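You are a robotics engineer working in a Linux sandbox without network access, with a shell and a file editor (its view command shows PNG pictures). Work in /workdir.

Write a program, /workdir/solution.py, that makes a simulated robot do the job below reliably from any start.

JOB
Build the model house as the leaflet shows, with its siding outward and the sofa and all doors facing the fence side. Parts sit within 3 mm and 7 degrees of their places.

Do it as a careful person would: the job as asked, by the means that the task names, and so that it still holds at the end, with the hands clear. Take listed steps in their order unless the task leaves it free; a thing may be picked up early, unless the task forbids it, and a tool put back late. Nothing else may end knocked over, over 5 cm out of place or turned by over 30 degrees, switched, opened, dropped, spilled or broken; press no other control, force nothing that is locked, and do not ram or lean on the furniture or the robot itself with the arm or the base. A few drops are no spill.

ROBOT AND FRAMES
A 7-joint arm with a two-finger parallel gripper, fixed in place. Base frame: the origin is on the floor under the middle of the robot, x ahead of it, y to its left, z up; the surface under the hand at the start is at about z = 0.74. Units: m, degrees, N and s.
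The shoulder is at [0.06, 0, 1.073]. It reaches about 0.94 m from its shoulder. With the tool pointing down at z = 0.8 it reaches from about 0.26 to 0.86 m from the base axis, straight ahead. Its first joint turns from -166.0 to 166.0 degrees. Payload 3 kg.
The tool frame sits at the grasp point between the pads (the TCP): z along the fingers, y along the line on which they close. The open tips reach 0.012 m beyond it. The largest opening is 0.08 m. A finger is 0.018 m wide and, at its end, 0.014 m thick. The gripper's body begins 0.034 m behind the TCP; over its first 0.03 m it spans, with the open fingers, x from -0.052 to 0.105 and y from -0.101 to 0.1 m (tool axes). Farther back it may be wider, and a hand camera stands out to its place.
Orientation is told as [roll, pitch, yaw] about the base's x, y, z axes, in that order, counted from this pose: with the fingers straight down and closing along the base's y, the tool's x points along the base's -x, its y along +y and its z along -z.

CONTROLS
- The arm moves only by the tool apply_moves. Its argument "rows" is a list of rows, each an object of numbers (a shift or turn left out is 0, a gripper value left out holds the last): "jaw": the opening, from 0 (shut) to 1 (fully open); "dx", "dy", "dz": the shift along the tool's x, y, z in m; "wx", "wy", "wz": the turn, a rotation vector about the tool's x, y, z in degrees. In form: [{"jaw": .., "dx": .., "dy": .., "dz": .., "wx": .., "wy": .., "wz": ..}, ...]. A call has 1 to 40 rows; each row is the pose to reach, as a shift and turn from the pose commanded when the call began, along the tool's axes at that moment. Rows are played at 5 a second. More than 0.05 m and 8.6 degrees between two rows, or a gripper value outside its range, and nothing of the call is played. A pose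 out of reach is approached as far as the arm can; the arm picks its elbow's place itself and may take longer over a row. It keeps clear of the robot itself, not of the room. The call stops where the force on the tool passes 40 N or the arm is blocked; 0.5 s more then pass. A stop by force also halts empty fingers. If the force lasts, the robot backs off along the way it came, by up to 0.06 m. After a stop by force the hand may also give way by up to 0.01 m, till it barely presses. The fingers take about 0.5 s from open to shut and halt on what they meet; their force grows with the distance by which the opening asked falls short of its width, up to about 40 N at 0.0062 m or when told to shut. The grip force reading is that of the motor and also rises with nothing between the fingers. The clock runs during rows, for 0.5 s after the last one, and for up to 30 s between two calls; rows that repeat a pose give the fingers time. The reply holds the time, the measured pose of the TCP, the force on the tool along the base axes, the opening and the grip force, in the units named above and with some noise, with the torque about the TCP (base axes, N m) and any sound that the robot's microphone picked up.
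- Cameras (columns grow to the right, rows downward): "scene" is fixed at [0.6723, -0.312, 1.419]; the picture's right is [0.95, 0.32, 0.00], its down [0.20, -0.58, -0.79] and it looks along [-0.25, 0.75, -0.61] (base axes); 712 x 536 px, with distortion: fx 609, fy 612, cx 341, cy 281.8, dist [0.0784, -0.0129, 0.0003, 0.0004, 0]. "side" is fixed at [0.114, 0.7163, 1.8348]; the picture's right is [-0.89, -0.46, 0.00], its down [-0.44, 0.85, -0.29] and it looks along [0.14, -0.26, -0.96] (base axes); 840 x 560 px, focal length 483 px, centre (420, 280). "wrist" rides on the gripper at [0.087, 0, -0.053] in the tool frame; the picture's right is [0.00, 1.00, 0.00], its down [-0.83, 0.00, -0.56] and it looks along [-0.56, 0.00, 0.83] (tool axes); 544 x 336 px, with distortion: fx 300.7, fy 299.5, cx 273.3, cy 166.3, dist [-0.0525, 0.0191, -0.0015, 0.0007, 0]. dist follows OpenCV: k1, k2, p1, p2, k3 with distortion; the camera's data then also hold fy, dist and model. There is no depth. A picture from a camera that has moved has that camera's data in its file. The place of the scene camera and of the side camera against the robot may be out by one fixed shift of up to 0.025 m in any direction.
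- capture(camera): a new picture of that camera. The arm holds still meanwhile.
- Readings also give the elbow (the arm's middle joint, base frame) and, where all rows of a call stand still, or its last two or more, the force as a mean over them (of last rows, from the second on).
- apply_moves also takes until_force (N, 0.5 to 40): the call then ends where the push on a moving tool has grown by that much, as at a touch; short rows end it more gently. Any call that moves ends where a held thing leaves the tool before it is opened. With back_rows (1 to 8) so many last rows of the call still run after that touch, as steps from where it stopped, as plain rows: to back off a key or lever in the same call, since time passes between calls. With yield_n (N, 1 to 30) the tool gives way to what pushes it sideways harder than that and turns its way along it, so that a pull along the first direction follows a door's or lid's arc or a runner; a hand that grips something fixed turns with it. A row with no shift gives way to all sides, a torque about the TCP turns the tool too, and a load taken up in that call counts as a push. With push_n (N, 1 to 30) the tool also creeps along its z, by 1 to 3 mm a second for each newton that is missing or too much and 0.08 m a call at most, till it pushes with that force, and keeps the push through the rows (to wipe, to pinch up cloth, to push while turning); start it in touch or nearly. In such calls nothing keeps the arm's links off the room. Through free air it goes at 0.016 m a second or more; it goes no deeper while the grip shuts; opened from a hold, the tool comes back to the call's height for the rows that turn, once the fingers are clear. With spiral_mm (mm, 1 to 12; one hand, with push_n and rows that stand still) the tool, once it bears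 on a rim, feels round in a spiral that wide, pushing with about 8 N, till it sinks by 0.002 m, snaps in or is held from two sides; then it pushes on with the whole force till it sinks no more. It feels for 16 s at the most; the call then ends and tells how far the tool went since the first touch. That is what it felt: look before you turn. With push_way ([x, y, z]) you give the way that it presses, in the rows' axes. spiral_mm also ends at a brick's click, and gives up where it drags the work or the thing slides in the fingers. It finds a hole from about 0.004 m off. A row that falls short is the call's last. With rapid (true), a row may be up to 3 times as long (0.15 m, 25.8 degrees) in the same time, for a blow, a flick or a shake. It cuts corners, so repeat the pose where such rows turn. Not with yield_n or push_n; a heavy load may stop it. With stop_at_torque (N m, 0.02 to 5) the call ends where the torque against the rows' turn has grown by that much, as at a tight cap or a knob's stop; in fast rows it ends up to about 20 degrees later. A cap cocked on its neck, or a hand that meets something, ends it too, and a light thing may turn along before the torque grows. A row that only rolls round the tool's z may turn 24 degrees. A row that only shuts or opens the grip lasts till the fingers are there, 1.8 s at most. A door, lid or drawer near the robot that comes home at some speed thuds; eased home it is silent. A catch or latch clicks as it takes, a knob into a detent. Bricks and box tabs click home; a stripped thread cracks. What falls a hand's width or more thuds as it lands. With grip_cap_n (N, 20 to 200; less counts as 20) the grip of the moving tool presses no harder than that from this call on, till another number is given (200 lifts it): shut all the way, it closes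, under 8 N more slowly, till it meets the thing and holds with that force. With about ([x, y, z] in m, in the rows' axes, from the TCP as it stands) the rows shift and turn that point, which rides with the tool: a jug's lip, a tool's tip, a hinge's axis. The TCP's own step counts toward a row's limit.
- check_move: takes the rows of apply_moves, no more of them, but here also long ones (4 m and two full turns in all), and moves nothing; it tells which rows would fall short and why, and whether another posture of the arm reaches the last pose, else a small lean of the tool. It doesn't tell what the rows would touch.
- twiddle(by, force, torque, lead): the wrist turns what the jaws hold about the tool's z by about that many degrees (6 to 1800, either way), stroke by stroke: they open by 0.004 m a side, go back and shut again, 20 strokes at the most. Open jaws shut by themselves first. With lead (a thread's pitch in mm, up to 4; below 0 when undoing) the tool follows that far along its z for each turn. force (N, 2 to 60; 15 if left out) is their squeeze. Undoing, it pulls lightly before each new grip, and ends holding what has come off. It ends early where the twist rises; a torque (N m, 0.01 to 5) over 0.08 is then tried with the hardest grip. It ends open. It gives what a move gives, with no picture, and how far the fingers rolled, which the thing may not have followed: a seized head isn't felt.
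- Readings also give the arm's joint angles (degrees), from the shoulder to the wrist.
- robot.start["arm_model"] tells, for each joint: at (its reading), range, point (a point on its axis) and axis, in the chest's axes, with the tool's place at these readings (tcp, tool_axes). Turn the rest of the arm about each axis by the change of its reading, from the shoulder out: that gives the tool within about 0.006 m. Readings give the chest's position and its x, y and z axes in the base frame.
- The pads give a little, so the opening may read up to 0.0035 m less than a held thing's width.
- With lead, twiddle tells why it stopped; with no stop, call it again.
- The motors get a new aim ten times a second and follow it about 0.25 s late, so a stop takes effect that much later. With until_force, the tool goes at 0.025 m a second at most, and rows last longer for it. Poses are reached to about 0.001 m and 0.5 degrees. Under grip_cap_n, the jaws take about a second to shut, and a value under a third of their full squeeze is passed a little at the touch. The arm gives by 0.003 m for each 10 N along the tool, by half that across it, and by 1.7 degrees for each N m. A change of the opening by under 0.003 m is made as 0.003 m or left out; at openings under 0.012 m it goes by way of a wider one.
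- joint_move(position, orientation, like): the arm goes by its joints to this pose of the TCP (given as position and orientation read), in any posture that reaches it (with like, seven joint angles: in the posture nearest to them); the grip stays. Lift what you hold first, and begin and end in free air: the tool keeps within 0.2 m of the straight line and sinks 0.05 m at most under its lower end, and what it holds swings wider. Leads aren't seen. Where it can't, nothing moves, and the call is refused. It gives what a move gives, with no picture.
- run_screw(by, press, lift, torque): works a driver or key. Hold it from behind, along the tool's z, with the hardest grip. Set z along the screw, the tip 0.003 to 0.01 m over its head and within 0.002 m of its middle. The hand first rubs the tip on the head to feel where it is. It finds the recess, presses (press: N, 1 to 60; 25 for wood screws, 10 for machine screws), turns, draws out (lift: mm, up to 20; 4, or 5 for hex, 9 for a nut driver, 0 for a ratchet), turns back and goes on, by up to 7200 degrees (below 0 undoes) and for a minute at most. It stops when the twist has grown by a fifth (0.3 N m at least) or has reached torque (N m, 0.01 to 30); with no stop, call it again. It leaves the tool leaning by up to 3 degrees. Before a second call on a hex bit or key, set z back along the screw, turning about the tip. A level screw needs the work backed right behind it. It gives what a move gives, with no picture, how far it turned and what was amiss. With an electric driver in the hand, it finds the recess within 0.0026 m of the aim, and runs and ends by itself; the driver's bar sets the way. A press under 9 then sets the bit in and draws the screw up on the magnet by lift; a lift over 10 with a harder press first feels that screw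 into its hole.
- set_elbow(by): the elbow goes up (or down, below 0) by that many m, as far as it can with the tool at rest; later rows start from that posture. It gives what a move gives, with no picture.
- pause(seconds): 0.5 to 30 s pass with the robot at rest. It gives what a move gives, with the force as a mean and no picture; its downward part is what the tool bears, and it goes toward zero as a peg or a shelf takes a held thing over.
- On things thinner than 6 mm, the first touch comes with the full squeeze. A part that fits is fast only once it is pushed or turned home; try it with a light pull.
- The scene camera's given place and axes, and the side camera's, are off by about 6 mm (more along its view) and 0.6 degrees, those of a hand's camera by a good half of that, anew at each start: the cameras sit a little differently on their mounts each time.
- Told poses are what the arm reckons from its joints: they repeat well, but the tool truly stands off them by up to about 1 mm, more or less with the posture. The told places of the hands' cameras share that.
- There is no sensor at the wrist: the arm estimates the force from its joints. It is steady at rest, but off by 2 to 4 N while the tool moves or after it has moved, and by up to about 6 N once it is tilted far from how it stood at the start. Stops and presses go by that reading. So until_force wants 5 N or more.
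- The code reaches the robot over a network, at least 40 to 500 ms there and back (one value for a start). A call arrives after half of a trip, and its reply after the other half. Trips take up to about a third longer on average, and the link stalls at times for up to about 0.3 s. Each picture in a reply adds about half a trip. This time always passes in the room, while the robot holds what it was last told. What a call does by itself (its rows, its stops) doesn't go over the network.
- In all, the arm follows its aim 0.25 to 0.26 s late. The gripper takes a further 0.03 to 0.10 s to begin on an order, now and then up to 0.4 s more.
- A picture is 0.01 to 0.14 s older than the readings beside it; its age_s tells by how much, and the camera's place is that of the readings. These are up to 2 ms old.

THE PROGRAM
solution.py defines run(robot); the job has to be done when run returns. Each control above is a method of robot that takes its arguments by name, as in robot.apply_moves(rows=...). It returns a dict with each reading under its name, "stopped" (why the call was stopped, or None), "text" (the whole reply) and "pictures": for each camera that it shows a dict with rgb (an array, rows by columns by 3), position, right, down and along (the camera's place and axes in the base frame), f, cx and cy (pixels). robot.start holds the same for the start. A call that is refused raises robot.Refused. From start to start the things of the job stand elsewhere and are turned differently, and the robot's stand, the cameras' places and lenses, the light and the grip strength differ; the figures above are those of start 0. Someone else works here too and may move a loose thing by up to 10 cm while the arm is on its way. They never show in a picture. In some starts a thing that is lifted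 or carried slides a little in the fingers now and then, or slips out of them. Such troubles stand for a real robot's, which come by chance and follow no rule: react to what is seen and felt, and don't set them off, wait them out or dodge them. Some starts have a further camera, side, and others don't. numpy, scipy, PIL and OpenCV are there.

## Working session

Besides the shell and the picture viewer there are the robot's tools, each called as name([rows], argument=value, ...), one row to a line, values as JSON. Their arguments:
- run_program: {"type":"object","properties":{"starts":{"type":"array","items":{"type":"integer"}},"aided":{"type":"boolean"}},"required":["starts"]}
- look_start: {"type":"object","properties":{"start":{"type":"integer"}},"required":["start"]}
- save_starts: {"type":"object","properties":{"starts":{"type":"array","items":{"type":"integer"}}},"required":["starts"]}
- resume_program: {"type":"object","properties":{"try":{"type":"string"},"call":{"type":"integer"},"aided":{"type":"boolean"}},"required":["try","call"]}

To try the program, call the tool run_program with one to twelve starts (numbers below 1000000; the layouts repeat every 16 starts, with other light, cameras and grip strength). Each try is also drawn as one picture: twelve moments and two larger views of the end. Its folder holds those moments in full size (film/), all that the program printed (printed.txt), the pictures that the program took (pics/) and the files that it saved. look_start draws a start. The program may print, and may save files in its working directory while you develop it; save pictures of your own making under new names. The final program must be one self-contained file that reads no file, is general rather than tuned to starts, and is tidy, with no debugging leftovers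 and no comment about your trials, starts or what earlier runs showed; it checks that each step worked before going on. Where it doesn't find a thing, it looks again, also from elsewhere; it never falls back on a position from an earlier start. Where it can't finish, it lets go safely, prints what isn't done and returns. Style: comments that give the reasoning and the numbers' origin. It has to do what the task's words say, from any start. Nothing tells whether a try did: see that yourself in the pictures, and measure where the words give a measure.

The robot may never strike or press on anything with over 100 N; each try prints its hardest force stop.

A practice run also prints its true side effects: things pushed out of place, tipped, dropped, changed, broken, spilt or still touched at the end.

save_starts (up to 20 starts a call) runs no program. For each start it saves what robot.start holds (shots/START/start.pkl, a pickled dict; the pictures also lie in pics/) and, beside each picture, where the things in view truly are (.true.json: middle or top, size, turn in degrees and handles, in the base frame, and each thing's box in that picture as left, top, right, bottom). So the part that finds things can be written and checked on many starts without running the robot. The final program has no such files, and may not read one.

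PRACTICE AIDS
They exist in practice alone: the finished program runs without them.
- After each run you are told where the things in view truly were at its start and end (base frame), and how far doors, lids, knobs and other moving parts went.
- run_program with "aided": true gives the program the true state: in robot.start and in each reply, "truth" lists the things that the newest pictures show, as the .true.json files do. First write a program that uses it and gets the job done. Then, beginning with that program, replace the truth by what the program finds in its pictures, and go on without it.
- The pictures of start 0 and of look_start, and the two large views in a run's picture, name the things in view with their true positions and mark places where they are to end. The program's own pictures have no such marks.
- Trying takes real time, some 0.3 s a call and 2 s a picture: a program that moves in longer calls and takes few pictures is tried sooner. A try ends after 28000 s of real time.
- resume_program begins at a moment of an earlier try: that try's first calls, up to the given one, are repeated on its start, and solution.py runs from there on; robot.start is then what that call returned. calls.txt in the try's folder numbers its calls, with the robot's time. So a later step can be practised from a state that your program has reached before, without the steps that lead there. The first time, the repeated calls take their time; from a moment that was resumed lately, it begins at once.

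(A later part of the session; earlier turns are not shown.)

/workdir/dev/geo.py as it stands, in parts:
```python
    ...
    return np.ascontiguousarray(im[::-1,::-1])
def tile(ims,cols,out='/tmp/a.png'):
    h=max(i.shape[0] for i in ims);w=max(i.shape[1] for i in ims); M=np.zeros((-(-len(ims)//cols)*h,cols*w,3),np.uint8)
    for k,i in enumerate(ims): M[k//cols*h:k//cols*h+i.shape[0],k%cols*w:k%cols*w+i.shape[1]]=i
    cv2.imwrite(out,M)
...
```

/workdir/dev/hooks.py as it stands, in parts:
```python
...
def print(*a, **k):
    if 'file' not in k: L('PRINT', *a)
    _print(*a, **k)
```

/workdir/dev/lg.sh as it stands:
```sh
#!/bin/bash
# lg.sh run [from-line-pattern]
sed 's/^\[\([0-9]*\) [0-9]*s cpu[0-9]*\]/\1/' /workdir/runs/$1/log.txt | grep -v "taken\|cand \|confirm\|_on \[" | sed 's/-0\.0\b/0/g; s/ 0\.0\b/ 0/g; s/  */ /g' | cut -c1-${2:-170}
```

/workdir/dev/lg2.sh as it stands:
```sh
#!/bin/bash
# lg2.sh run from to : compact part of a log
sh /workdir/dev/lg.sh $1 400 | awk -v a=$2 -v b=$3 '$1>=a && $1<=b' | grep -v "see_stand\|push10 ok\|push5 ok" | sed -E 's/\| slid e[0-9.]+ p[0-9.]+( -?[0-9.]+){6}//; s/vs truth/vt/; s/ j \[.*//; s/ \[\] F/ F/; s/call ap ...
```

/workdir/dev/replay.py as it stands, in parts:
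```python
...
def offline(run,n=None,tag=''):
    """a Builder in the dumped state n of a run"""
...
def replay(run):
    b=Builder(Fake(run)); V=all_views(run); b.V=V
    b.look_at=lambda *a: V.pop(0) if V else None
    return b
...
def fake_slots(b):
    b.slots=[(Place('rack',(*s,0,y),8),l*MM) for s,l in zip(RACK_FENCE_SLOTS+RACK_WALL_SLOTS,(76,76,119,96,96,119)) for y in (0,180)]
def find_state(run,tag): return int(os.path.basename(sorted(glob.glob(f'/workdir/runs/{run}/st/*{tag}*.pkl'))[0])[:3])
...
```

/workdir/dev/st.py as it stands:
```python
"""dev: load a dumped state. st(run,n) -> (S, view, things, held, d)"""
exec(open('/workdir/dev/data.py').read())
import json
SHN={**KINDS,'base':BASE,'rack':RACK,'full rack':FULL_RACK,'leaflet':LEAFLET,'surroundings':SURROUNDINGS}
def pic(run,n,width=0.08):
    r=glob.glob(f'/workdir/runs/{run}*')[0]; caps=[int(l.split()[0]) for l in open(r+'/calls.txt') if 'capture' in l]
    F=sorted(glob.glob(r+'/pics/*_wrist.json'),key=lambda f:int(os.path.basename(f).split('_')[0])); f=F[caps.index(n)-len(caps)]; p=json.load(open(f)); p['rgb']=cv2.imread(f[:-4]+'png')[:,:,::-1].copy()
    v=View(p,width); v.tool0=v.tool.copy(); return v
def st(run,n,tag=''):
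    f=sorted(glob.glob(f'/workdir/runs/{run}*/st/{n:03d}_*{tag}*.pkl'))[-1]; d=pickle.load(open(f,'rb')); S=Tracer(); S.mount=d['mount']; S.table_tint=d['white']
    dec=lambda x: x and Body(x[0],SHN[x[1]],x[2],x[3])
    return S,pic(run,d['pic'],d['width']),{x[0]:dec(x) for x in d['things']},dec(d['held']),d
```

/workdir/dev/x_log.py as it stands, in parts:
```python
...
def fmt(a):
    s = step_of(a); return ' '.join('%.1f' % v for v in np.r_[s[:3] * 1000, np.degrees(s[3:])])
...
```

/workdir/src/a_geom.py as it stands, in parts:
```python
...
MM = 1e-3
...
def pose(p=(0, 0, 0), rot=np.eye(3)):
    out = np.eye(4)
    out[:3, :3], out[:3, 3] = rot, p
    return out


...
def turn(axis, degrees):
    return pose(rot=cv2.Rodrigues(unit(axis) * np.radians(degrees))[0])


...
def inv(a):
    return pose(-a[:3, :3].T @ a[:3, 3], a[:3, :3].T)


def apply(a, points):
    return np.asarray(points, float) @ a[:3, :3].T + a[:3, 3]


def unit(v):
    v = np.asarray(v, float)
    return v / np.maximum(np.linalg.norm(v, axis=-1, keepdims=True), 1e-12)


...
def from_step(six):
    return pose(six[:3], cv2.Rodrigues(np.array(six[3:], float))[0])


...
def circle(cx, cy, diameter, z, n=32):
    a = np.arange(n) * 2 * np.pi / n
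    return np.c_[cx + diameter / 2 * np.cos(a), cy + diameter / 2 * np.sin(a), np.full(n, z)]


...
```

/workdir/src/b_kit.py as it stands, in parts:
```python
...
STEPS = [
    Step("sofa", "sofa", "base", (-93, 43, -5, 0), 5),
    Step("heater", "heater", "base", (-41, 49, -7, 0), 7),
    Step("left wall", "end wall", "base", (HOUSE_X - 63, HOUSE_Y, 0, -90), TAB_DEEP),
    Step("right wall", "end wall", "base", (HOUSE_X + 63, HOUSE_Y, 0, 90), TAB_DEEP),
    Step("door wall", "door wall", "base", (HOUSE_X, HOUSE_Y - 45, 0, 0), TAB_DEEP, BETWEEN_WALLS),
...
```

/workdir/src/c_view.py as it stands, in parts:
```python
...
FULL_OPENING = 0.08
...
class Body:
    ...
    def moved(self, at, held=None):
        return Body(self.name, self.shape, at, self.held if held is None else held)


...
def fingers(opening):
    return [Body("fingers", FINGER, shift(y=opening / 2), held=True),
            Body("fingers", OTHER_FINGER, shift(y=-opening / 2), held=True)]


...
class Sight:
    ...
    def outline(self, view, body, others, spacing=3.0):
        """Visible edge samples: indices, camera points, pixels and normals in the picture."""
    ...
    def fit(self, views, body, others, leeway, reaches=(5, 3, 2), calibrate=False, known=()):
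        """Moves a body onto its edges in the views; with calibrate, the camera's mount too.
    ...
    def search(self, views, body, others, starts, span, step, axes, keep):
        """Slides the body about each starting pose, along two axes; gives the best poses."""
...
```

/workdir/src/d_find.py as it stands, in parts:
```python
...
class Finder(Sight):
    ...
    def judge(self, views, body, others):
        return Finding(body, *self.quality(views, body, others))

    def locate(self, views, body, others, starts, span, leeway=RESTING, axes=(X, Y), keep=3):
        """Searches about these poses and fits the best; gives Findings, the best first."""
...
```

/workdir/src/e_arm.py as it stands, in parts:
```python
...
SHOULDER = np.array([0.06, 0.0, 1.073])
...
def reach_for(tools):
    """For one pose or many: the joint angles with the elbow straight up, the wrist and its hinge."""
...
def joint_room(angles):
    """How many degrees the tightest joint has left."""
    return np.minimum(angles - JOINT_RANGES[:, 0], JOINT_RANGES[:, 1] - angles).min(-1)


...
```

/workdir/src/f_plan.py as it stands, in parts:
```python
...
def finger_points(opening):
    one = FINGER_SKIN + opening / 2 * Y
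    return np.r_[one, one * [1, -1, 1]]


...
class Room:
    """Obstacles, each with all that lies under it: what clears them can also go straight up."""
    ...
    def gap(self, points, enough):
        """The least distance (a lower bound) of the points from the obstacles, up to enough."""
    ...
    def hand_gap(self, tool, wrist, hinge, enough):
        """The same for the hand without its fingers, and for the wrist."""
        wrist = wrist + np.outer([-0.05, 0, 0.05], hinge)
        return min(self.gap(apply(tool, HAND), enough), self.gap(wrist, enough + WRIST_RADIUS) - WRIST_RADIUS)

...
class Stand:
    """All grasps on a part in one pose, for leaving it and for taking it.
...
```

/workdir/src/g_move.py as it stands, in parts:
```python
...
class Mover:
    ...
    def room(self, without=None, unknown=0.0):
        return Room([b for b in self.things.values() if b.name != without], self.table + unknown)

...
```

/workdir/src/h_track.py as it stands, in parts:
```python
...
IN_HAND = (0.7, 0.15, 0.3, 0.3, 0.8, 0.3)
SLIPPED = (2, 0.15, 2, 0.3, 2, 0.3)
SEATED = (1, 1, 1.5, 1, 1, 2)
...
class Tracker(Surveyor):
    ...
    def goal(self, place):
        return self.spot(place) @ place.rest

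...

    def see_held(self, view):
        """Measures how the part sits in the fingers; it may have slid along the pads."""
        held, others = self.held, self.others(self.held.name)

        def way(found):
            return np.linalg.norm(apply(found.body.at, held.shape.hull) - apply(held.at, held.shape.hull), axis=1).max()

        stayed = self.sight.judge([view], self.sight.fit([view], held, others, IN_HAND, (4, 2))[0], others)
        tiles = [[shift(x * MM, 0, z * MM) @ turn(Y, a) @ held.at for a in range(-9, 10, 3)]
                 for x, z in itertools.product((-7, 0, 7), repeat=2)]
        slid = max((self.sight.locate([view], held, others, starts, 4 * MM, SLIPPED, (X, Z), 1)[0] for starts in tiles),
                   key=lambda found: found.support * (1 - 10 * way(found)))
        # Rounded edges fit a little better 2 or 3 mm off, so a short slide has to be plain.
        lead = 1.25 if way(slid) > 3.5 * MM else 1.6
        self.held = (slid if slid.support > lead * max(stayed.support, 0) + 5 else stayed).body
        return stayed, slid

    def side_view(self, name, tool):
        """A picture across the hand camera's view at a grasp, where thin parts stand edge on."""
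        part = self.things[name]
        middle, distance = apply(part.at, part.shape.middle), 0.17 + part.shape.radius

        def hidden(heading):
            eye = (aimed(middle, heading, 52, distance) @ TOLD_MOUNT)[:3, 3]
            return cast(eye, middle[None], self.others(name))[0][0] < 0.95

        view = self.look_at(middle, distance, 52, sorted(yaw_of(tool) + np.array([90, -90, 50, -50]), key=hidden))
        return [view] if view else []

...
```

```bash
cd /workdir && sh dev/lg2.sh 020_start14 1 3000 | grep -v set_elbow | awk '/TAKE fence/{f=1} f' | head -52; echo; sh dev/lg2.sh 020_start25 1 3000 | grep -v set_elbow | awk '/TAKE fence/{f=1} f' | head -36
```

```text
303 TAKE fence 2 c0.2 w4 a256 at [0 0 23] lean -0 j7 -26 up [0 0 1]
307 see_part e0.86 p0.84 -0.2 0.8 0.2 -0.1 -0.1 1.8 vt [0.5 -0.5 -0.3] yaw 0.7 tilt 0
312 TO rack [0 22] up [0 0 1] lean -0
314 see_held e0.77 p0.80 0.2 0.1 0.1 0.1 0.1 0.2  vt [-0.4 -0.5 1 ] yaw -0.5 tilt 0
322 PLACED fence 2 e0.85 p0.84 0 0.5 -0.1 0.7 0.3 0 vt [0 -1 -0.8] yaw 0.3 tilt 0
322 TAKE fence 2 c2.8 w76 a80 at [0 -0 23] lean -0 j7 72 up [-0 0 1]
326 see_part e0.86 p0.83 0 0.2 0.1 -0.6 0.6 0.4 vt [0.1 -0.5 -0.4] yaw 0.7 tilt 0
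333 see_held e0.84 p0.71 -0.1 0 0.3 0 -0.1 0.2  vt [-0.6 0.2 -0.1] yaw 0.1 tilt 0
336 push5 STOP at-end [-0.1 -0.5 2.7] F [-1.1 0.8 -0.6]
341 PLACED fence 2 e0.85 p0.67 0.2 0 0.3 0.5 0 -0.1 vt [-0.1 -0.1 0 ] yaw 0.4 tilt 0
341 TAKE fence 1 c3.9 w4 a217 at [-33 0 23] lean -10 j7 -30 up [-0 0 1]
345 see_part e0.82 p0.76 3.1 0.8 -0.2 0.8 -0.2 -1.2 vt [-0.1 -0.7 -0.3] yaw -0.5 tilt 0
350 TO rack [0 22] up [0 0 1] lean -10
352 see_held e0.55 p0.69 0.1 0 0.1 0 -0.1 0.1  SLID vt [-1.3 -5.6 9.3] yaw 0.1 tilt 0
354 push5 STOP at-end [0.1 -0.2 6.2] F [-0.2 1.3 1 ]
355 see_held e0.65 p0.71 0 0 -0.1 0 0.2 0  vt [-1 -4.6 10.3] yaw 0.5 tilt 11
357 push5 STOP at-end [0.1 0.7 5.8] F [0.3 0.4 0.9]
358 see_held e0.61 p0.68 0.1 0 0 0 0 0  vt [-1.2 -4.5 9.7] yaw -0.5 tilt 10
360 push5 STOP at-end [0.5 -0.2 5.1] F [0.8 0.5 -2.2]
361 see_held e0.61 p0.73 0 0 0.1 0 -0.1 0  vt [-0.9 -4.9 9.1] yaw -0.4 tilt 10
363 push5 STOP at-end [1.5 0.6 5.7] F [0.4 0.1 0 ]
364 see_held e0.60 p0.76 -0.1 0 -0.3 0 0.6 0  vt [-0.9 -4.4 9.5] yaw 0.5 tilt 10
366 push5 STOP at-end [0.8 1 5 ] F [0.3 1.7 0.5]
367 see_held e0.63 p0.68 0 0 -0.2 0 0.3 0  vt [-1.5 -4.2 9.9] yaw -0.6 tilt 9
367 PRINT left fence: it doesn't go in
367 TO rack [0 -68] up [0 0 1] lean -10
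369 see_held e0.65 p0.71 0.1 0 0.1 0 -0.2 0.1  vt [-1.1 -5.2 9.1] yaw -0.6 tilt 9
372 push5 STOP at-end [-0.1 0.2 14.2] F [0.8 1.1 -1 ]
373 see_held e0.63 p0.71 0 0 -0.1 0 0.2 0  vt [-1.2 -5.3 9.2] yaw -0.1 tilt 9
374  {'push_n': 10, 'spiral_mm': 3.0, 'push_way': [-0.01454260376904316, -0.0003529899809437594, 0.9998941884388017]} stopped: stopped in row 3: it sank and bears ag
374 SPIRAL [0.7 -1.7 -8.6] 1.3 -1.2 8.6 0 -7.8 -0.5
375 see_held e0.63 p0.56 -0.4 0 0.1 -0.1 -0.3 0  vt [-1.4 -6.8 7.3] yaw -0.6 tilt 1
378 push5 STOP at-end [0.2 0.2 13 ] F [1 1 0.2]
379 see_held e0.65 p0.61 -0.2 0 0.1 0 -0.3 0  vt [-1.8 -4.6 8.4] yaw 0.3 tilt 7
380  {'push_n': 10, 'spiral_mm': 3.0, 'push_way': [-0.021470066590298983, 0.0005224255580254268, 0.9997693550575273]} stopped: stopped in row 3: it sank and bears ag
380 SPIRAL [-0.7 -1.8 -7.1] 1.8 0.1 7.1 0 -4.5 -0.4
381 see_held e0.61 p0.56 -0.2 0 0 0 0 0  SLID vt [-3.4 -12.9 2.3] yaw -0.3 tilt 0
385 push5 STOP at-end [0.3 -0.2 5.8] F [0.2 1.2 -1.2]
386 see_held e0.60 p0.49 0.1 0 0 0 -0.1 0  vt [-3.9 -12.4 2.1] yaw 0.4 tilt 4
387 push10 STOP at-end [0.4 -0 5.7] F [0.6 1.8 -1.1]
390 push5 STOP at-end [0.1 -0.1 5.5] F [0.1 1 -0.8]
391 see_held e0.60 p0.53 0.2 0 0 0 -0.1 0  vt [-3.3 -13 1.9] yaw 0.4 tilt 4
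392 push10 STOP at-end [0.1 -0.1 5.6] F [-0.1 0.6 -0.1]
395 push5 STOP at-end [-0.3 0.3 5.8] F [-0.1 0.7 -0.1]
396 see_held e0.60 p0.53 0.1 0 0 0 -0.1 0  vt [-3.4 -12.6 2.1] yaw 0.4 tilt 4
397 push10 STOP at-end [-0.2 0.2 5.8] F [0.1 1 -0.1]
397 PRINT left fence: it doesn't go in
397 TO rack [0 -68] up [0 0 1] lean -10
399 see_held e0.59 p0.55 0 0 0 0 -0.1 -0.1  vt [-4.4 -12.5 3.2] yaw -0.6 tilt 3
402 push5 STOP at-end [-0 -0 5.1] F [0.1 1.9 1.4]
403 see_held e0.59 p0.54 0.1 0 0 0 -0.1 0  vt [-3.5 -11.9 2.3] yaw -0.1 tilt 4
404 push10 STOP at-end [0.1 0 5.8] F [0.6 2.4 1.6]

371 TAKE fence 2 c0.3 w4 a256 at [0 0 19] lean 0 j7 -59 up [0 0 1]
375 see_part e0.81 p0.84 -1.5 -0.3 -0.5 -1.1 0.1 0.7 vt [-0.2 -0.6 -0.7] yaw 0.5 tilt 0
380 TO rack [0 -68] up [0 0 1] lean 0
382 see_held e0.44 p0.79 0.1 0.1 0 0.1 -0.2 0.2  SLID vt [0.8 -2.9 4.3] yaw -0.2 tilt 0
385 push5 STOP at-end [0.2 0.1 6.4] F [1 0.5 2.9]
386 see_held e0.67 p0.71 -0.1 0 0.1 0 0.1 -0.1  vt [0.2 -3 3.5] yaw 0.3 tilt 1
387 push10 STOP at-end [0.5 0.6 6.3] F [0.5 0.2 3.1]
390 push5 STOP at-end [0.1 0.3 6.1] F [0.4 0.7 1.8]
391 see_held e0.66 p0.74 -0.1 0 0.1 0 0.3 0  vt [0.2 -3.5 3.1] yaw 0.2 tilt 1
392 push10 STOP at-end [0.4 0.8 6 ] F [0.9 1.1 2.3]
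395 push5 STOP at-end [-0.3 -0.3 6.1] F [0.8 0.4 1.1]
396 see_held e0.66 p0.73 0.1 0 0 0 0.3 -0.1  vt [0.7 -3.9 3 ] yaw -0.5 tilt 1
397 push10 STOP at-end [-0 0.2 6 ] F [1.1 -0.2 1.6]
400 push5 STOP at-end [-0.4 0.3 6.5] F [1 0 3.3]
401 see_held e0.64 p0.74 0 0 0 0 0.3 0  vt [0.4 -3.3 3.1] yaw 0 tilt 1
402 push10 STOP at-end [0.1 0.7 6 ] F [1.1 0.3 3.7]
405 push5 STOP at-end [-0 0.4 6.1] F [0.5 -1.6 5 ]
406 see_held e0.64 p0.72 0 0 0 -0.1 0.3 0  vt [0.5 -3.4 2.9] yaw 0.4 tilt 0
407 push10 STOP at-end [0.3 0.7 6 ] F [1.3 -0.6 2.5]
407 PRINT right fence: it doesn't go in
407 TO rack [0 -68] up [0 0 1] lean 0
409 see_held e0.63 p0.84 0.1 0 0 -0.1 0.1 0  vt [0.5 -3.7 3.5] yaw 0.2 tilt 1
412 push5 STOP at-end [-0 -0 6.2] F [1.5 0.4 1.8]
413 see_held e0.64 p0.74 0.1 0 0 0 0.2 0  vt [0.9 -3.7 3.1] yaw 0.3 tilt 0
414 push10 STOP at-end [0.3 0.4 5.9] F [2.1 0.3 3.8]
417 push5 STOP at-end [0 0.3 5.7] F [1 0.5 2.6]
418 see_held e0.65 p0.76 -0.1 0 0.1 0 0.3 0  vt [-0.1 -2.8 2.8] yaw 0.3 tilt 1
419 push10 STOP at-end [0.6 0.9 6 ] F [2.1 0.9 3.5]
422 push5 STOP at-end [0.7 0.2 5.9] F [-0.5 -1.6 3.5]
423 see_held e0.64 p0.73 0 0 0 0 0.3 0  vt [0.5 -3.7 2.8] yaw -0.3 tilt 0
424 push10 STOP at-end [0.8 0.3 5.7] F [1.4 -2 2.8]
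427 push5 STOP at-end [0.6 0.1 5.7] F [-0.1 -1.1 2.8]
428 see_held e0.63 p0.74 0.1 0 0 0 0.3 0  vt [0.4 -3 2.6] yaw 0.1 tilt 0
429 push10 STOP at-end [0.5 0.2 5.5] F [0.2 -1.5 1.7]
432 push5 STOP at-end [0.7 -0 5.9] F [2.1 0.4 3.9]
433 see_held e0.65 p0.74 -0.1 0 0 0 0.1 0  vt [0.3 -3.6 2.7] yaw 0.6 tilt 1
```

```bash
cd /workdir && cat > dev/held.py <<'EOF'
import re,sys,glob,numpy as np
for f in sorted(sum([glob.glob(f'/workdir/runs/{a}*/log.txt') for a in sys.argv[1:]],[])):
    name=None; first=False; n=0
    for l in open(f):
        if ' TAKE ' in l: name=l.split('TAKE ')[1].split(' at ')[0]; first=True
        if 'see_held' in l and 'vs truth' in l:
            n+=1; v=np.array(re.search(r'vs truth \[(.*?)\]',l)[1].split(),float); tilt=l.split('tilt')[1].strip()
            if 'SLID' in l or (first and np.abs(v).max()>1.8):
                print(f.split('/')[-2],l.split()[0][1:],name,'|',' '.join(l.split('see_held')[1].split()[:2]),'|',' '.join(l.split('| slid')[1].split('vs')[0].split()).replace('-0.0','0').replace('0.0','0'),v,tilt)
            first=False
    print(f.split('/')[-2],n,'looks')
EOF
python dev/held.py 019 020 | cut -c1-150
```

```text
019_start11 74 sofa c6.5 w44 a140 | e0.55 p0.89 | e0.82 p0.89 0.9 0 -1.4 0 2.6 0 SLID [ 0.4 -0.8 -0.1] 91
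019_start11 320 wall 3 c6.3 w6 a256 | e0.42 p0.46 | e0.48 p0.69 -14.9 -0.1 15.7 -0.3 8.0 0 [-26.   -2.6  -9.3] 0
019_start11 1627 house roof c1.2 w12 a224 | e0.50 p0.68 | e0.78 p0.69 -1.1 0.2 1.2 0.6 -0.2 0.1 SLID [-0.1  0.3 -1.4] 0
019_start11 1961 fence 1 c6.2 w4 a236 | e0.47 p0.51 | e0.78 p0.86 -5.4 0.1 10.1 0.1 -9.6 0 SLID [-0.6 -0.3 -1. ] 8
019_start11 70 looks
019_start8 1562 house roof c1.2 w12 a224 | e0.52 p0.69 | e0.77 p0.67 0.8 -0.1 -1.5 0.1 0 0 SLID [1.3 0.2 2.6] 0
019_start8 1858 doghouse c1.0 w28 a256 | e0.47 p0.49 | e0.69 p0.48 1.0 0 -0.3 0 2.2 0 SLID [ 1.3 -0.7 -0.2] 0
019_start8 1930 doghouse c5.4 w22 a231 | e0.62 p0.89 | e0.67 p0.89 3.4 0 -2.7 0 -9.3 0 [ 2.3  0.9 -1. ] 20
019_start8 2181 fence 1 c10.1 w4 a139 | e0.55 p0.61 | e0.66 p0.59 -4.3 -0.3 2.1 0 9.0 -0.1 SLID [ 0.4  0.6 -5.8] 1
019_start8 63 looks
020_start12 42 sofa c0.9 w20 a224 | e0.27 p0.52 | e0.62 p0.66 1.2 0 5.6 0 0.8 0 SLID [-1.3  1.3  1.1] 0
020_start12 7 looks
020_start13 10 looks
020_start14 196 attic floor c1.2 w50 a168 | e0.10 p0.82 | e0.74 p0.86 0.1 0 3.8 0.1 0.4 0 SLID [-0.3  0.  -0.2] 0
020_start14 236 house roof c1.6 w12 a224 | e0.55 p0.66 | e0.72 p0.67 0.2 -0.3 0.5 -0.9 -0.2 0 SLID [-0.1  0.7 -0.5] 0
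020_start14 352 fence 1 c3.9 w4 a217 | e0.55 p0.69 | e0.63 p0.74 6.7 0 -3.4 -0.1 -12.1 0 SLID [-1.3 -5.6  9.3] 0
020_start14 381 fence 1 c3.9 w4 a217 | e0.61 p0.56 | e0.65 p0.52 5.1 0 -1.1 -0.1 8.4 0 SLID [ -3.4 -12.9   2.3] 0
020_start14 71 looks
020_start15 45 sofa c2.1 w44 a192 | e0.65 p0.51 | e0.75 p0.50 -2.3 0 1.8 0 3.3 0 SLID [ 1.5  1.7 -2. ] 0
020_start15 9 looks
020_start17 229 house roof c1.3 w12 a224 | e0.48 p0.70 | e0.74 p0.71 -0.3 0.2 1.5 1.0 -0.6 0.1 SLID [ 0.8 -0.1 -0.8] 0
020_start17 307 fence 2 c0.4 w4 a256 | e0.45 p0.74 | e0.58 p0.75 0.7 0.1 4.1 0 13.9 0.2 SLID [ 2.7 -1.9 -4.3] 0
020_start17 18 looks
020_start18 45 sofa c1.9 w44 a192 | e0.47 p0.51 | e0.76 p0.49 0 0 -0.8 0 0.5 0 SLID [ 0.6 -0.5 -0.1] 0
020_start18 7 looks
020_start20 9 looks
020_start23 43 sofa c2.0 w44 a192 | e0.70 p0.47 | e0.73 p0.47 -3.3 0 2.4 0 3.2 0 SLID [ 2.6  1.4 -3.1] 0
020_start23 84 wall 2 c0.2 w6 a256 | e0.87 p0.72 | e0.88 p0.72 1.2 0.2 1.1 0.1 -0.5 0.2 [-0.6 -1.7  2.6] 0
020_start23 15 looks
020_start24 44 sofa c2.8 w20 a160 | e0.43 p0.78 | e0.61 p0.78 -5.2 0 4.6 0 9.2 0 SLID [-2.8  4.  -6.5] 0
020_start24 13 looks
020_start25 72 sofa c2.3 w44 a192 | e0.34 p0.54 | e0.54 p0.56 -2.3 0 1.9 0 8.9 0 SLID [-1.6  0.1 -3.1] 0
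020_start25 382 fence 2 c0.3 w4 a256 | e0.44 p0.79 | e0.64 p0.82 2.9 0.1 -4.1 0 1.3 0.1 SLID [ 0.8 -2.9  4.3] 0
020_start25 61 looks
020_start26 9 looks
020_start27 0 looks
```

```bash
cd /workdir && for d in runs/020_*; do [ -f $d/calls.txt ] || echo $d $(ls $d | tr '\n' ' ') $(ls $d/pics 2>/dev/null | wc -l); done; cat > /tmp/e.py <<'EOF'
from dev.ed import *
cut('src/h_track.py','    def see_held(self, view):','    def side_view(','''    def see_held(self, view):
        """Measures how the part sits in the fingers.

        The picture tells little along the line of sight, but a part's weight or
        a push on its place can only slide it up or down the pads, and turn it.
        """
        held, others = self.held, self.others(self.held.name)
        up = unit(self.arm.at[2, :3] * [1, 0, 1])

        def way(found):
            return np.linalg.norm(apply(found.body.at, held.shape.hull) - apply(held.at, held.shape.hull), axis=1).max()

        def slid_by(height):
            starts = [pose(height * up) @ turn(Y, angle) @ held.at for angle in range(-12, 13, 3)]
            return self.sight.locate([view], held, others, starts, 4 * MM, SLIPPED, (up, 0.1 * np.cross(Y, up)), 1)[0]

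        stayed = self.sight.judge([view], self.sight.fit([view], held, others, IN_HAND, (4, 2))[0], others)
        slid = max(map(slid_by, (-7 * MM, 0, 7 * MM)), key=lambda found: found.support * (1 - 10 * way(found)))
        self.held = (slid if slid.support > 1.3 * max(stayed.support, 0) + 5 else stayed).body
        return stayed, slid

''')
sub('src/h_track.py','SLIPPED = (2, 0.15, 2, 0.3, 2, 0.3)','SLIPPED = (0.4, 0.15, 0.6, 0.3, 1, 0.3)')
EOF
PYTHONPATH=. python /tmp/e.py; cat > dev/heldtest.py <<'EOF'
exec(open('/workdir/dev/replay.py').read())
import re
def six(t): v=np.array(t.split(),float); return from_step(np.r_[v[:3]*MM,np.radians(v[3:])])
def cases(pat):
    for f in sorted(glob.glob(f'/workdir/runs/{pat}*/log.txt')):
        run=f.split('/')[-2]; first=False
        if not os.path.exists(f[:-7]+'calls.txt'): continue
        for l in open(f):
            if ' TAKE ' in l: first=True
            if 'see_held' in l and 'vs truth' in l:
                a=l.split('see_held')[1].split(); s=l.split('| slid')[1].split()
                if first or 'SLID' in l: yield run,int(l.split()[0][1:]),six(' '.join((s if 'SLID' in l else a)[2:8])),first
                first=False
def err(b,body):
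    at=inv(b.arm.skew)@b.arm.at@body.at; c=apply(at,body.shape.middle); key=[k for k,v in SHN.items() if v is body.shape][0].split()[-1]
    t=min((t for t in b.d['truth'] if key in t['name']),key=lambda t:np.linalg.norm(c-t['centre'])); return (c-t['centre'])*1000
out=[]
for pat in sys.argv[1:]:
  for run,n,delta,first in cases(pat):
    if not first: continue
    b=offline(run,n,'held'); b.held=b.held.moved(inv(delta)@b.held.at); before=b.held; v=pic(run,b.d['pic'],b.d['width'])
    st_,sl=b.see_held(v); e0,e1,e2=(err(b,x) for x in (before,st_.body,sl.body)); took=b.held is sl.body; N=np.linalg.norm
    out.append((N(e0),N(e2 if took else e1)))
    if took or N(e1)>1.9: print(run,n,before.name,'before',e0.round(1),'stayed %.0f'%st_.support,e1.round(1),'slid %.0f'%sl.support,e2.round(1),'TOOK' if took else '',fmt(sl.body.at@inv(before.at)))
out=np.array(out); print(len(out),np.percentile(out,[50,90,99],axis=0).T)
EOF
(python dev/heldtest.py 018 020 > /tmp/h1.txt &  python dev/heldtest.py 019 > /tmp/h2.txt; wait); cat /tmp/h1.txt /tmp/h2.txt | sed 's/\[ */[/g; s/  */ /g' | cut -c1-170
```

```text
runs/020_start12 calls.log log.txt pics printed.txt solution.py st 146
runs/020_start13 calls.log log.txt pics printed.txt solution.py st 140
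runs/020_start15 calls.log log.txt pics printed.txt solution.py st 150
runs/020_start18 calls.log log.txt pics printed.txt solution.py st 140
runs/020_start20 calls.log log.txt pics printed.txt solution.py st 142
runs/020_start23 calls.log log.txt pics printed.txt solution.py st 138
runs/020_start24 calls.log log.txt pics printed.txt solution.py st 148
runs/020_start26 calls.log log.txt pics printed.txt solution.py st 132
018_start0 42 sofa before [1.1 0.7 0.3] stayed 42 [1.1 0.8 0.3] slid 75 [1.2 0.9 0.4] TOOK [-0.05, -0.02, -0.13, 0.01, 2.77, 0.01]
018_start0 87 wall 3 before [0.6 -0.1 -1.8] stayed 77 [0.6 -0.1 -1.9] slid 78 [0.2 -0.4 -3. ] [-0.63, -0.03, 1.14, -0.09, 0.43, 0.08]
018_start5 43 sofa before [-0. 0.4 -0.5] stayed 38 [-0.1 0.4 -0.4] slid 82 [-0. 0.3 -0.4] TOOK [-0.22, 0.02, -0.03, 0.02, 2.91, -0.01]
018_start5 183 house roof before [0.6 0.6 0.8] stayed 108 [0.5 0.4 1.1] slid 170 [-0.2 -0.3 1.8] TOOK [1.32, -0.1, -0.99, -0.07, -0.29, -0.14]
018_start6 290 doghouse before [0.6 0. -0.7] stayed 15 [0.8 0.5 -0.5] slid 25 [0.7 -0.6 0.9] TOOK [-0.19, -0.04, -1.55, -0.01, 11.99, -0.02]
018_start6 351 fence 1 before [-0. 4.3 -1.1] stayed -1 [-0. 4.2 -1.2] slid 11 [-0.2 0.2 -5.5] TOOK [2.25, 0.16, -0.05, 0.01, 5.69, 0.13]
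018_start6 403 fence 1 before [0. -6.5 0.1] stayed 6 [-0. -7.1 -0.2] slid 7 [-0.2 -9.7 2.1] [0.98, 0.36, -4.19, 0.05, 2.43, 0.36]
020_start14 196 attic floor before [-0.2 0.1 3.6] stayed -58 [-1.4 0.1 3.9] slid 272 [-0.3 0. -0.2] TOOK [0.09, 0.01, 3.81, 0.1, 0.38, 0.0]
020_start17 229 house roof before [1. -0.6 0.7] stayed 65 [1. -0.6 0.9] slid 153 [2. -1.6 2.1] TOOK [1.42, -0.08, -1.45, -0.15, -0.21, -0.05]
020_start25 72 sofa before [-0.3 0.2 -1.2] stayed 8 [-0.3 0.1 -1.2] slid 39 [-0. 0.2 -1.4] TOOK [-0.38, 0.01, 0.12, -0.03, 5.85, 0.02]
020_start25 299 house roof before [-0.1 -0.5 0.6] stayed 120 [-0.2 0.2 1.2] slid 164 [-0.1 0. -0.6] TOOK [0.5, -0.22, 1.21, -0.73, -0.1, -0.15]
020_start25 382 fence 2 before [0.4 0.2 0.2] stayed 29 [0.4 0.1 0.2] slid 46 [0.6 -1.9 1.3] TOOK [1.26, 0.09, -1.02, 0.02, 5.62, 0.14]
118 [[0.898 1.672 4.333]
 [0.949 1.584 5.144]]
019_start11 74 sofa before [-0.9 0.5 -0.8] stayed 39 [-1. 0.6 -0.7] slid 71 [-0.3 -0.1 -1.5] TOOK [-0.5, -0.01, 0.06, 0.0, 6.23, -0.0]
019_start11 320 wall 3 before [-25.7 -2.6 -9.2] stayed 20 [-26. -2.6 -9.3] slid 24 [-24.5 -2.5 -10.1] [2.73, -0.1, -0.13, -0.11, -9.55, 0.09]
019_start11 1961 fence 1 before [-0.4 -1.9 15.7] stayed 46 [-0. -2.3 15.6] slid 88 [-0.6 0.3 1.4] TOOK [-3.59, -0.06, 6.96, 0.0, -11.96, 0.05]
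019_start8 1562 house roof before [0.6 0.7 1.1] stayed 80 [0.7 0.8 1.4] slid 119 [1.1 0.4 2.1] TOOK [0.67, -0.09, -1.04, 0.06, -0.35, 0.1]
019_start8 1930 doghouse before [2.5 1. -0.9] stayed 12 [2.4 0.9 -1. ] slid 13 [2.4 0.9 0.2] [-0.01, -0.0, -0.02, 0.0, -5.99, -0.0]
019_start8 2143 fence 1 before [0.3 1.5 1. ] stayed 139 [0.2 1.3 0.7] slid 189 [0.2 0.7 -1.8] TOOK [-2.77, -0.04, 0.24, 0.03, -0.35, 0.01]
53 [[0.874 1.744 21.428]
 [0.991 1.555 14.721]]
```

```bash
cd /workdir && grep -n "def draw" -A14 dev/geo.py | head -40; cat > /tmp/v.py <<'EOF'
src=open('/workdir/dev/heldtest.py').read(); exec(src[:src.index('out=[]')])
want={('018_start0',42),('018_start5',43),('020_start25',72),('020_start25',382),('018_start6',290),('020_start17',229)}
ims=[]
for run,n,delta,first in [c for p in ('018','020') for c in cases(p)]:
    if (run,n) not in want: continue
    b=offline(run,n,'held'); b.held=b.held.moved(inv(delta)@b.held.at); v=pic(run,b.d['pic'],b.d['width']); key=b.held.name.split()[0]
    print(run,n,[t['tilt'] for t in b.d['truth'] if key in t['name']])
    idx,pts,uv,nr=b.sight.outline(v,b.held,b.others(b.held.name),2); c=uv.mean(0); r=max(np.abs(uv-c).max()+15,60); x0,y0=int(max(0,c[0]-r)),int(max(0,c[1]-r))
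    s=360/(2*r); im=cv2.warpAffine((255*(v.rgb[:,:,::-1]/255)**0.6).astype(np.uint8),np.array([[s,0,-x0*s],[0,s,-y0*s]]),(360,360),flags=cv2.INTER_CUBIC)
    for p in (uv-[x0,y0])*s: cv2.circle(im,(int(p[0]),int(p[1])),1,(0,255,255),-1)
    ims.append(im)
cv2.imwrite('/tmp/a.png',np.vstack([np.hstack(ims[:3]),np.hstack(ims[3:])]))
EOF
python /tmp/v.py
```

```text
50:def draw(S,v,bodies,sc=2,fix=(),crop=None):
51-    im=cv2.resize((255*(v.rgb[:,:,::-1]/255)**0.75).astype(np.uint8),None,fx=sc,fy=sc,interpolation=cv2.INTER_CUBIC); U=[]
52-    for b in bodies:
53-        idx,pts,uv,n=S.outline(v,b,list(bodies)+list(fix)); U.append(uv)
54-        for u in uv: cv2.circle(im,tuple(np.round(((u+0.5)*sc-0.5)*8).astype(int)),6,(255,0,255),-1,cv2.LINE_AA,3)
55-    if crop:
56-        U=np.concatenate(U); c=((U.min(0)+U.max(0))/2*sc).astype(int) if len(U) else (0,0); im=cv2.getRectSubPix(im,(crop,crop),(float(c[0]),float(c[1])))
57-    return np.ascontiguousarray(im[::-1,::-1])
58-def tile(ims,cols,out='/tmp/a.png'):
59-    h=max(i.shape[0] for i in ims);w=max(i.shape[1] for i in ims); M=np.zeros((-(-len(ims)//cols)*h,cols*w,3),np.uint8)
60-    for k,i in enumerate(ims): M[k//cols*h:k//cols*h+i.shape[0],k%cols*w:k%cols*w+i.shape[1]]=i
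61-    cv2.imwrite(out,M)
62-def rectify(S,v,at,xr,yr,res=0.2,plane='xy',c=0):
63-    xs,ys=np.meshgrid(np.arange(xr[0],xr[1],res),np.arange(yr[1],yr[0],-res)); o=np.full(xs.size,float(c))
64-    P={'xy':np.c_[xs.ravel(),ys.ravel(),o],'xz':np.c_[xs.ravel(),o,ys.ravel()],'yz':np.c_[o,xs.ravel(),ys.ravel()]}[plane]*MM
018_start0 42 [0]
018_start5 43 [0]
018_start6 290 [1]
020_start17 229 [0, 0]
020_start25 72 [0]
020_start25 382 [0, 0]
```

View /tmp/a.png

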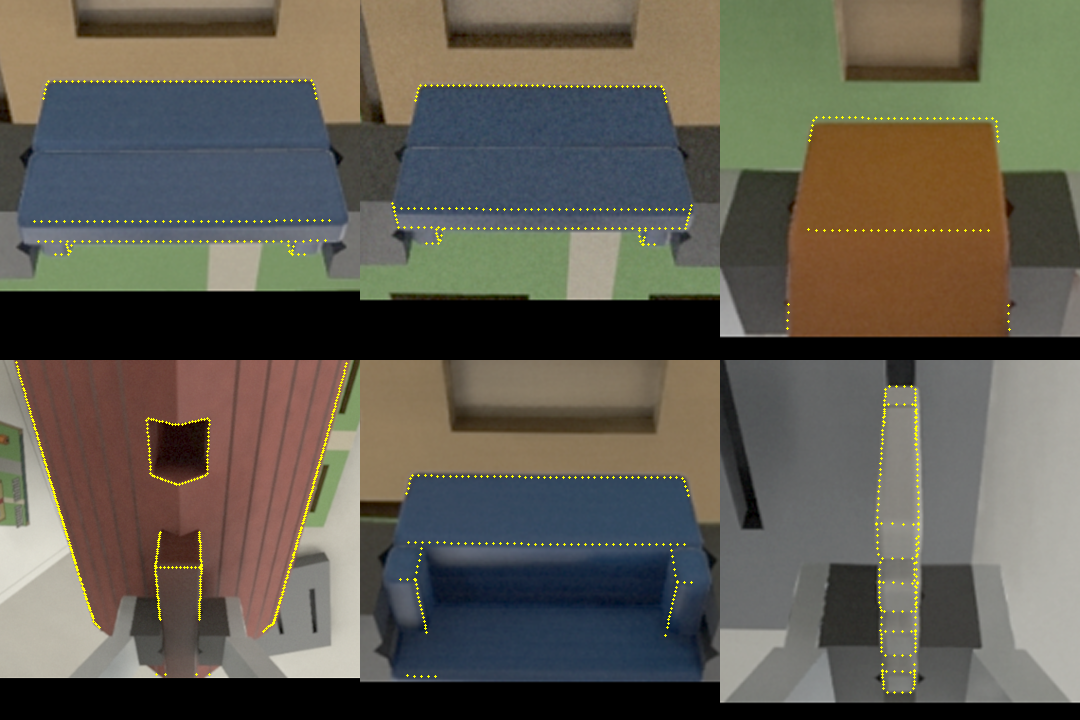

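```bash
cd /workdir && cat > dev/why.py <<'EOF'
"""why(b, name): which tests kill the grasps on a part"""
exec(open('/workdir/dev/replay.py').read())
import collections
def why(b,name):
    part=b.things[name]; room=b.room(name); S=Stand(part,room); C=collections.Counter(); best={}
    ks,idx=np.nonzero(np.isfinite(S.bounds)); print('grasps',S.bounds.size,'pass cheap',len(ks))
    sel=np.random.default_rng(0).permutation(len(ks))[:1500]
    for k,i in zip(ks[sel],idx[sel]):
        g=S.grasps[i]; tool=part.at@part.shape.likes[k]@g.tool; pts=finger_points(float(np.clip(g.width+4*MM,12.5*MM,FULL_OPENING)))
        fg=room.gap(apply(tool,pts),0.02); hg=room.hand_gap(tool,*reach_for(tool)[1:],0.02)
        who=min(b.others(name),key=lambda o:Room([o],0).hand_gap(tool,*reach_for(tool)[1:],0.05)).name if hg<4*MM else ''
        whof=min(b.others(name),key=lambda o:Room([o],0).gap(apply(tool,pts),0.05)).name if fg<1*MM else ''
        key=('fingers:'+whof if whof else 'hand:'+who if who else 'ok' if S.judge(k,i,True) else 'own'); C[key]+=1
        best[key]=max(best.get(key,-9),round((fg if whof else hg)/MM,1))
    print(dict(C),best)
def plan_view(b,out='/tmp/a.png',res=0.002):
    im=np.full((400,650,3),255,np.uint8); T=inv(b.top.at); px=lambda P:np.c_[325+apply(T,P)[:,0]/res,190-apply(T,P)[:,1]/res].astype(np.int32)
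    for o in [b.top,*b.things.values()]:
        for c in o.shape.corners: cv2.polylines(im,[cv2.convexHull(px(apply(o.at,c)))],True,(0,0,0),1)
    cv2.circle(im,tuple(px([SHOULDER])[0]),8,(0,0,255),-1); return im
EOF
cat > /tmp/w.py <<'EOF'
exec(open('/workdir/dev/why.py').read())
b=offline('020_start25',find_state('020_start25','do_left_fence'),'do_left'); fake_slots(b)
print(b.used['right fence'],[(n,apply(inv(b.things['leaflet'].at),t.at[:3,3])) for n,t in b.things.items() if 'fence' in n])
why(b,'fence 1'); ims=[plan_view(b)]
for run,n,name in (('019_start11',176,'heater'),('019_start11',1824,'chimney')):
    b=offline(run,n,'gaveup'); fake_slots(b); why(b,name); ims.append(plan_view(b))
tile(ims,2)
EOF
python /tmp/w.py
```

```text
fence 2 [('fence 1', array([-0.428, -0.021,  0.019])), ('fence 2', array([-0.013, -0.063,  0.018]))]
grasps 18500 pass cheap 1818
{'ok': 1001, 'hand:rack': 143, 'fingers:rack': 356} {'ok': 20.0, 'hand:rack': np.float64(3.9), 'fingers:rack': np.float64(0.6)}
grasps 82992 pass cheap 4544
{'fingers:base': 1500} {'fingers:base': np.float64(-1.4)}
grasps 5664 pass cheap 458
{'fingers:base': 458} {'fingers:base': np.float64(-5.3)}
```

```bash
cd /workdir && cat > /tmp/w.py <<'EOF'
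exec(open('/workdir/dev/why.py').read())
b=offline('020_start25',find_state('020_start25','do_left_fence'),'do_left'); fake_slots(b)
b.things['fence 1']=b.things['fence 1'].moved(b.goal(STEPS[-1].place)); part=b.things['fence 1']; room=b.room('fence 1')
print(fmt(inv(b.things['base'].at)@b.things['leaflet'].at), fmt(inv(b.things['base'].at)@b.things['fence 2'].at))
S=Stand(part,room); rows=[]
for k,i in zip(*np.nonzero(np.isfinite(S.bounds))):
    g=S.grasps[i]; tool=part.at@part.shape.likes[k]@g.tool; pts=finger_points(float(np.clip(g.width+4*MM,12.5*MM,FULL_OPENING)))
    fg=room.gap(apply(tool,pts),0.02)
    if fg>0:
        hg=room.hand_gap(tool,*reach_for(tool)[1:],0.02)
        if hg>-0.004: rows.append((hg/MM,fg/MM,g.width/MM,g.area,*(g.tool[:3,3]/MM),*(inv(b.things['base'].at)@tool)[:3,2],k,i))
rows=np.array(sorted(rows,key=lambda r:-r[0])); print(len(rows)); print(rows[:8].round(1)); print(rows[rows[:,2]>50][:6].round(1))
for r in list(rows[:2])+list(rows[rows[:,2]>50][:2]):
    tool=part.at@part.shape.likes[int(r[-2])]@S.grasps[int(r[-1])].tool
    print([(o.name,round(Room([o],0).hand_gap(tool,*reach_for(tool)[1:],0.03)/MM,1)) for o in b.others('fence 1') if Room([o],0).hand_gap(tool,*reach_for(tool)[1:],0.03)<0.015])
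EOF
python /tmp/w.py; sh dev/lg2.sh 020_start25 1 3000 | grep "TAKE fence\|TO base\|PLACED fence" | tail -5
```

```text
[-45.6, -150.47, -17.92, 0.75, -0.06, 176.24] [-28.0, -88.0, 0.0, 0.0, 0.0, 0.0]
0
[]
371 TAKE fence 2 c0.3 w4 a256 at [0 0 19] lean 0 j7 -59 up [0 0 1]
585 PLACED fence 2 e0.82 p0.84 2.9 -0.2 -0.2 0.9 -0.1 0 vt [0.1 -0.3 -1.1] yaw 0.1 tilt 0
585 TAKE fence 2 c6.2 w76 a35 at [0 4 33] lean 0 j7 44 up [0 0 1]
605 PLACED fence 2 e0.80 p0.40 0 -0.7 -0.1 -1.7 0.1 -0.1 vt [-0.3 -0.1 -0.6] yaw -0.2 tilt 0
613 PLACED fence 2 e0.77 p0.50 -0.3 -0.3 -0.2 -1.2 0.7 -0.1 vt [-0.8 0.2 -1 ] yaw -0.1 tilt 0Traceback (most recent call last):
  File "/tmp/w.py", line 12, in <module>
    rows=np.array(sorted(rows,key=lambda r:-r[0])); print(len(rows)); print(rows[:8].round(1)); print(rows[rows[:,2]>50][:6].round(1))
                                                                                                           ~~~~^^^^^
IndexError: too many indices for array: array is 1-dimensional, but 2 were indexed
```

View /tmp/a.png

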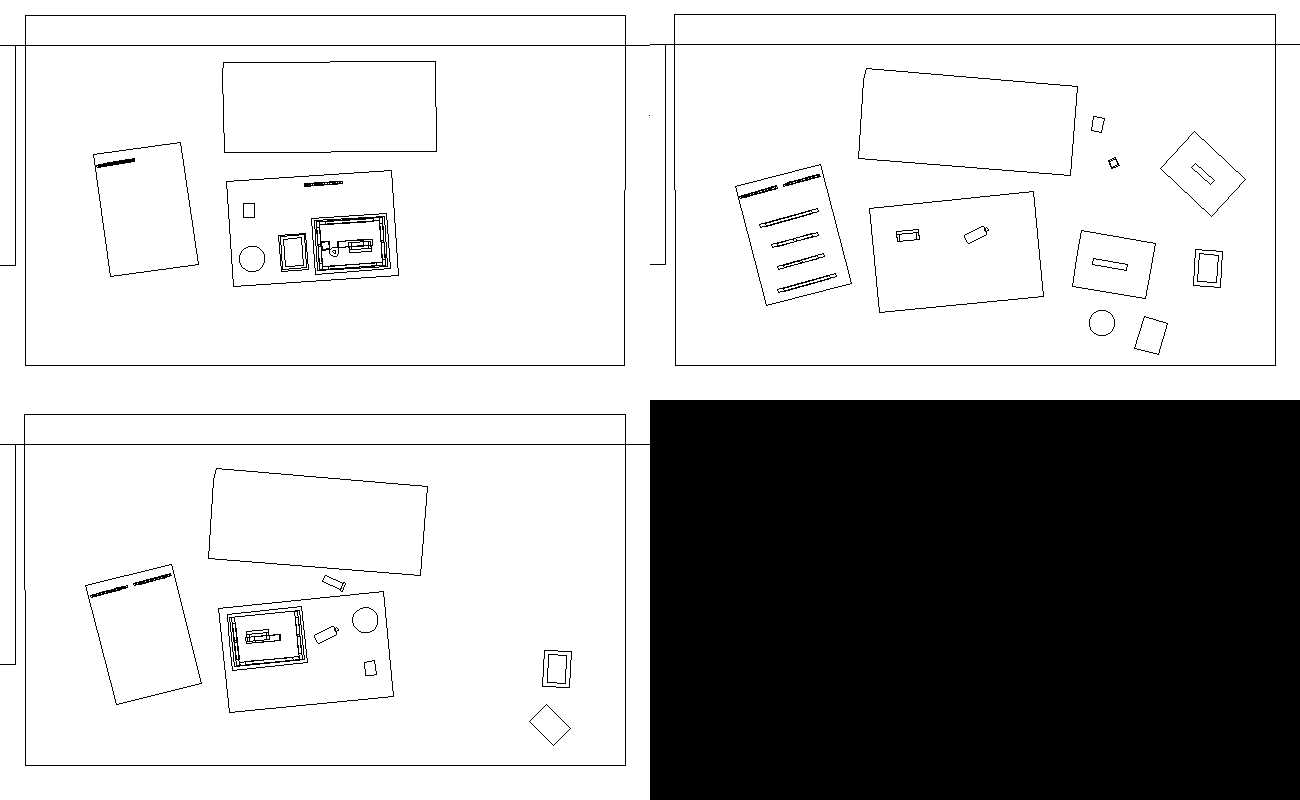

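```bash
cd /workdir && cat > /tmp/w.py <<'EOF'
exec(open('/workdir/dev/why.py').read())
b=offline('020_start25',find_state('020_start25','do_left_fence'),'do_left'); fake_slots(b)
b.things['fence 1']=b.things['fence 1'].moved(b.goal(STEPS[-1].place)); part=b.things['fence 1']; room=b.room('fence 1')
S=Stand(part,room); rows=[]
for k in range(2):
  for i,g in enumerate(S.grasps):
    if g.width<0.07 or g.tool[2,2]>-0.9: continue
    tool=part.at@part.shape.likes[k]@g.tool; pts=finger_points(0.08)
    fg=room.gap(apply(tool,pts),0.02); hg=room.hand_gap(tool,*reach_for(tool)[1:],0.02)
    T=inv(b.things['base'].at)@tool
    rows.append((hg/MM,fg/MM,g.area,*(T[1:3,3]/MM),T[1,2],T[1,0],S.bounds[k,i],joint_room(reach_for(tool)[0]),k,i))
rows=np.array(sorted(rows,key=lambda r:-r[0])); print(rows[:12].round(1))
for r in rows[[0,4]]:
    tool=part.at@part.shape.likes[int(r[-2])]@S.grasps[int(r[-1])].tool
    print([(o.name,round(Room([o],0).hand_gap(tool,*reach_for(tool)[1:],0.03)/MM,1),round(Room([o],0).gap(apply(tool,pts),0.03)/MM,1)) for o in b.others('fence 1') if min(Room([o],0).hand_gap(tool,*reach_for(tool)[1:],0.03),Room([o],0).gap(apply(tool,pts),0.03))<0.015],reach_for(tool)[0])
EOF
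python /tmp/w.py
```

```text
[[   9.3   -0.7   32.   -92.3   33.    -0.2   -1.     0.7   33.2    0.  2851. ]
 [   9.3   -0.7   32.   -92.3   33.    -0.2   -1.     0.7   33.2    1.   224. ]
 [   7.3   -0.6   32.   -90.2   33.    -0.2   -1.     0.7   33.3    1.   238. ]
 [   7.3   -0.6   32.   -90.2   33.    -0.2   -1.     0.7   33.3    0.  2865. ]
 [   7.1   -1.1   45.   -90.2   30.    -0.2   -1.     0.7   33.3    0.  2867. ]
 [   7.1   -1.1   45.   -90.2   30.    -0.2   -1.     0.7   33.3    1.   240. ]
 [   7.1   -1.4   45.   -92.2   30.    -0.2   -1.     0.7   33.3    0.  2853. ]
 [   7.1   -1.4   45.   -92.2   30.    -0.2   -1.     0.7   33.3    1.   226. ]
 [   6.9   -2.    54.   -92.2   28.    -0.2   -1.     0.7   33.3    0.  2855. ]
 [   6.9   -2.    54.   -92.2   28.    -0.2   -1.     0.7   33.3    1.   228. ]
 [   6.9   -2.    63.   -92.2   26.    -0.2   -1.     0.7   33.4    0.  2857. ]
 [   6.9   -2.    63.   -92.2   26.    -0.2   -1.     0.7   33.4    1.   230. ]]
[('leaflet', np.float64(11.1), 30.0), ('house roof', np.float64(9.3), 30.0), ('fence 2', 30.0, np.float64(-0.7))] [   6.404   27.087    0.     133.851   -1.842    9.229 -175.756]
[('leaflet', np.float64(11.3), 30.0), ('attic floor', np.float64(12.5), 30.0), ('house roof', np.float64(7.1), 30.0), ('fence 2', 30.0, np.float64(-1.1))] [   6.398   27.37     0.     134.113   -1.936    8.685 -175.667]
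```

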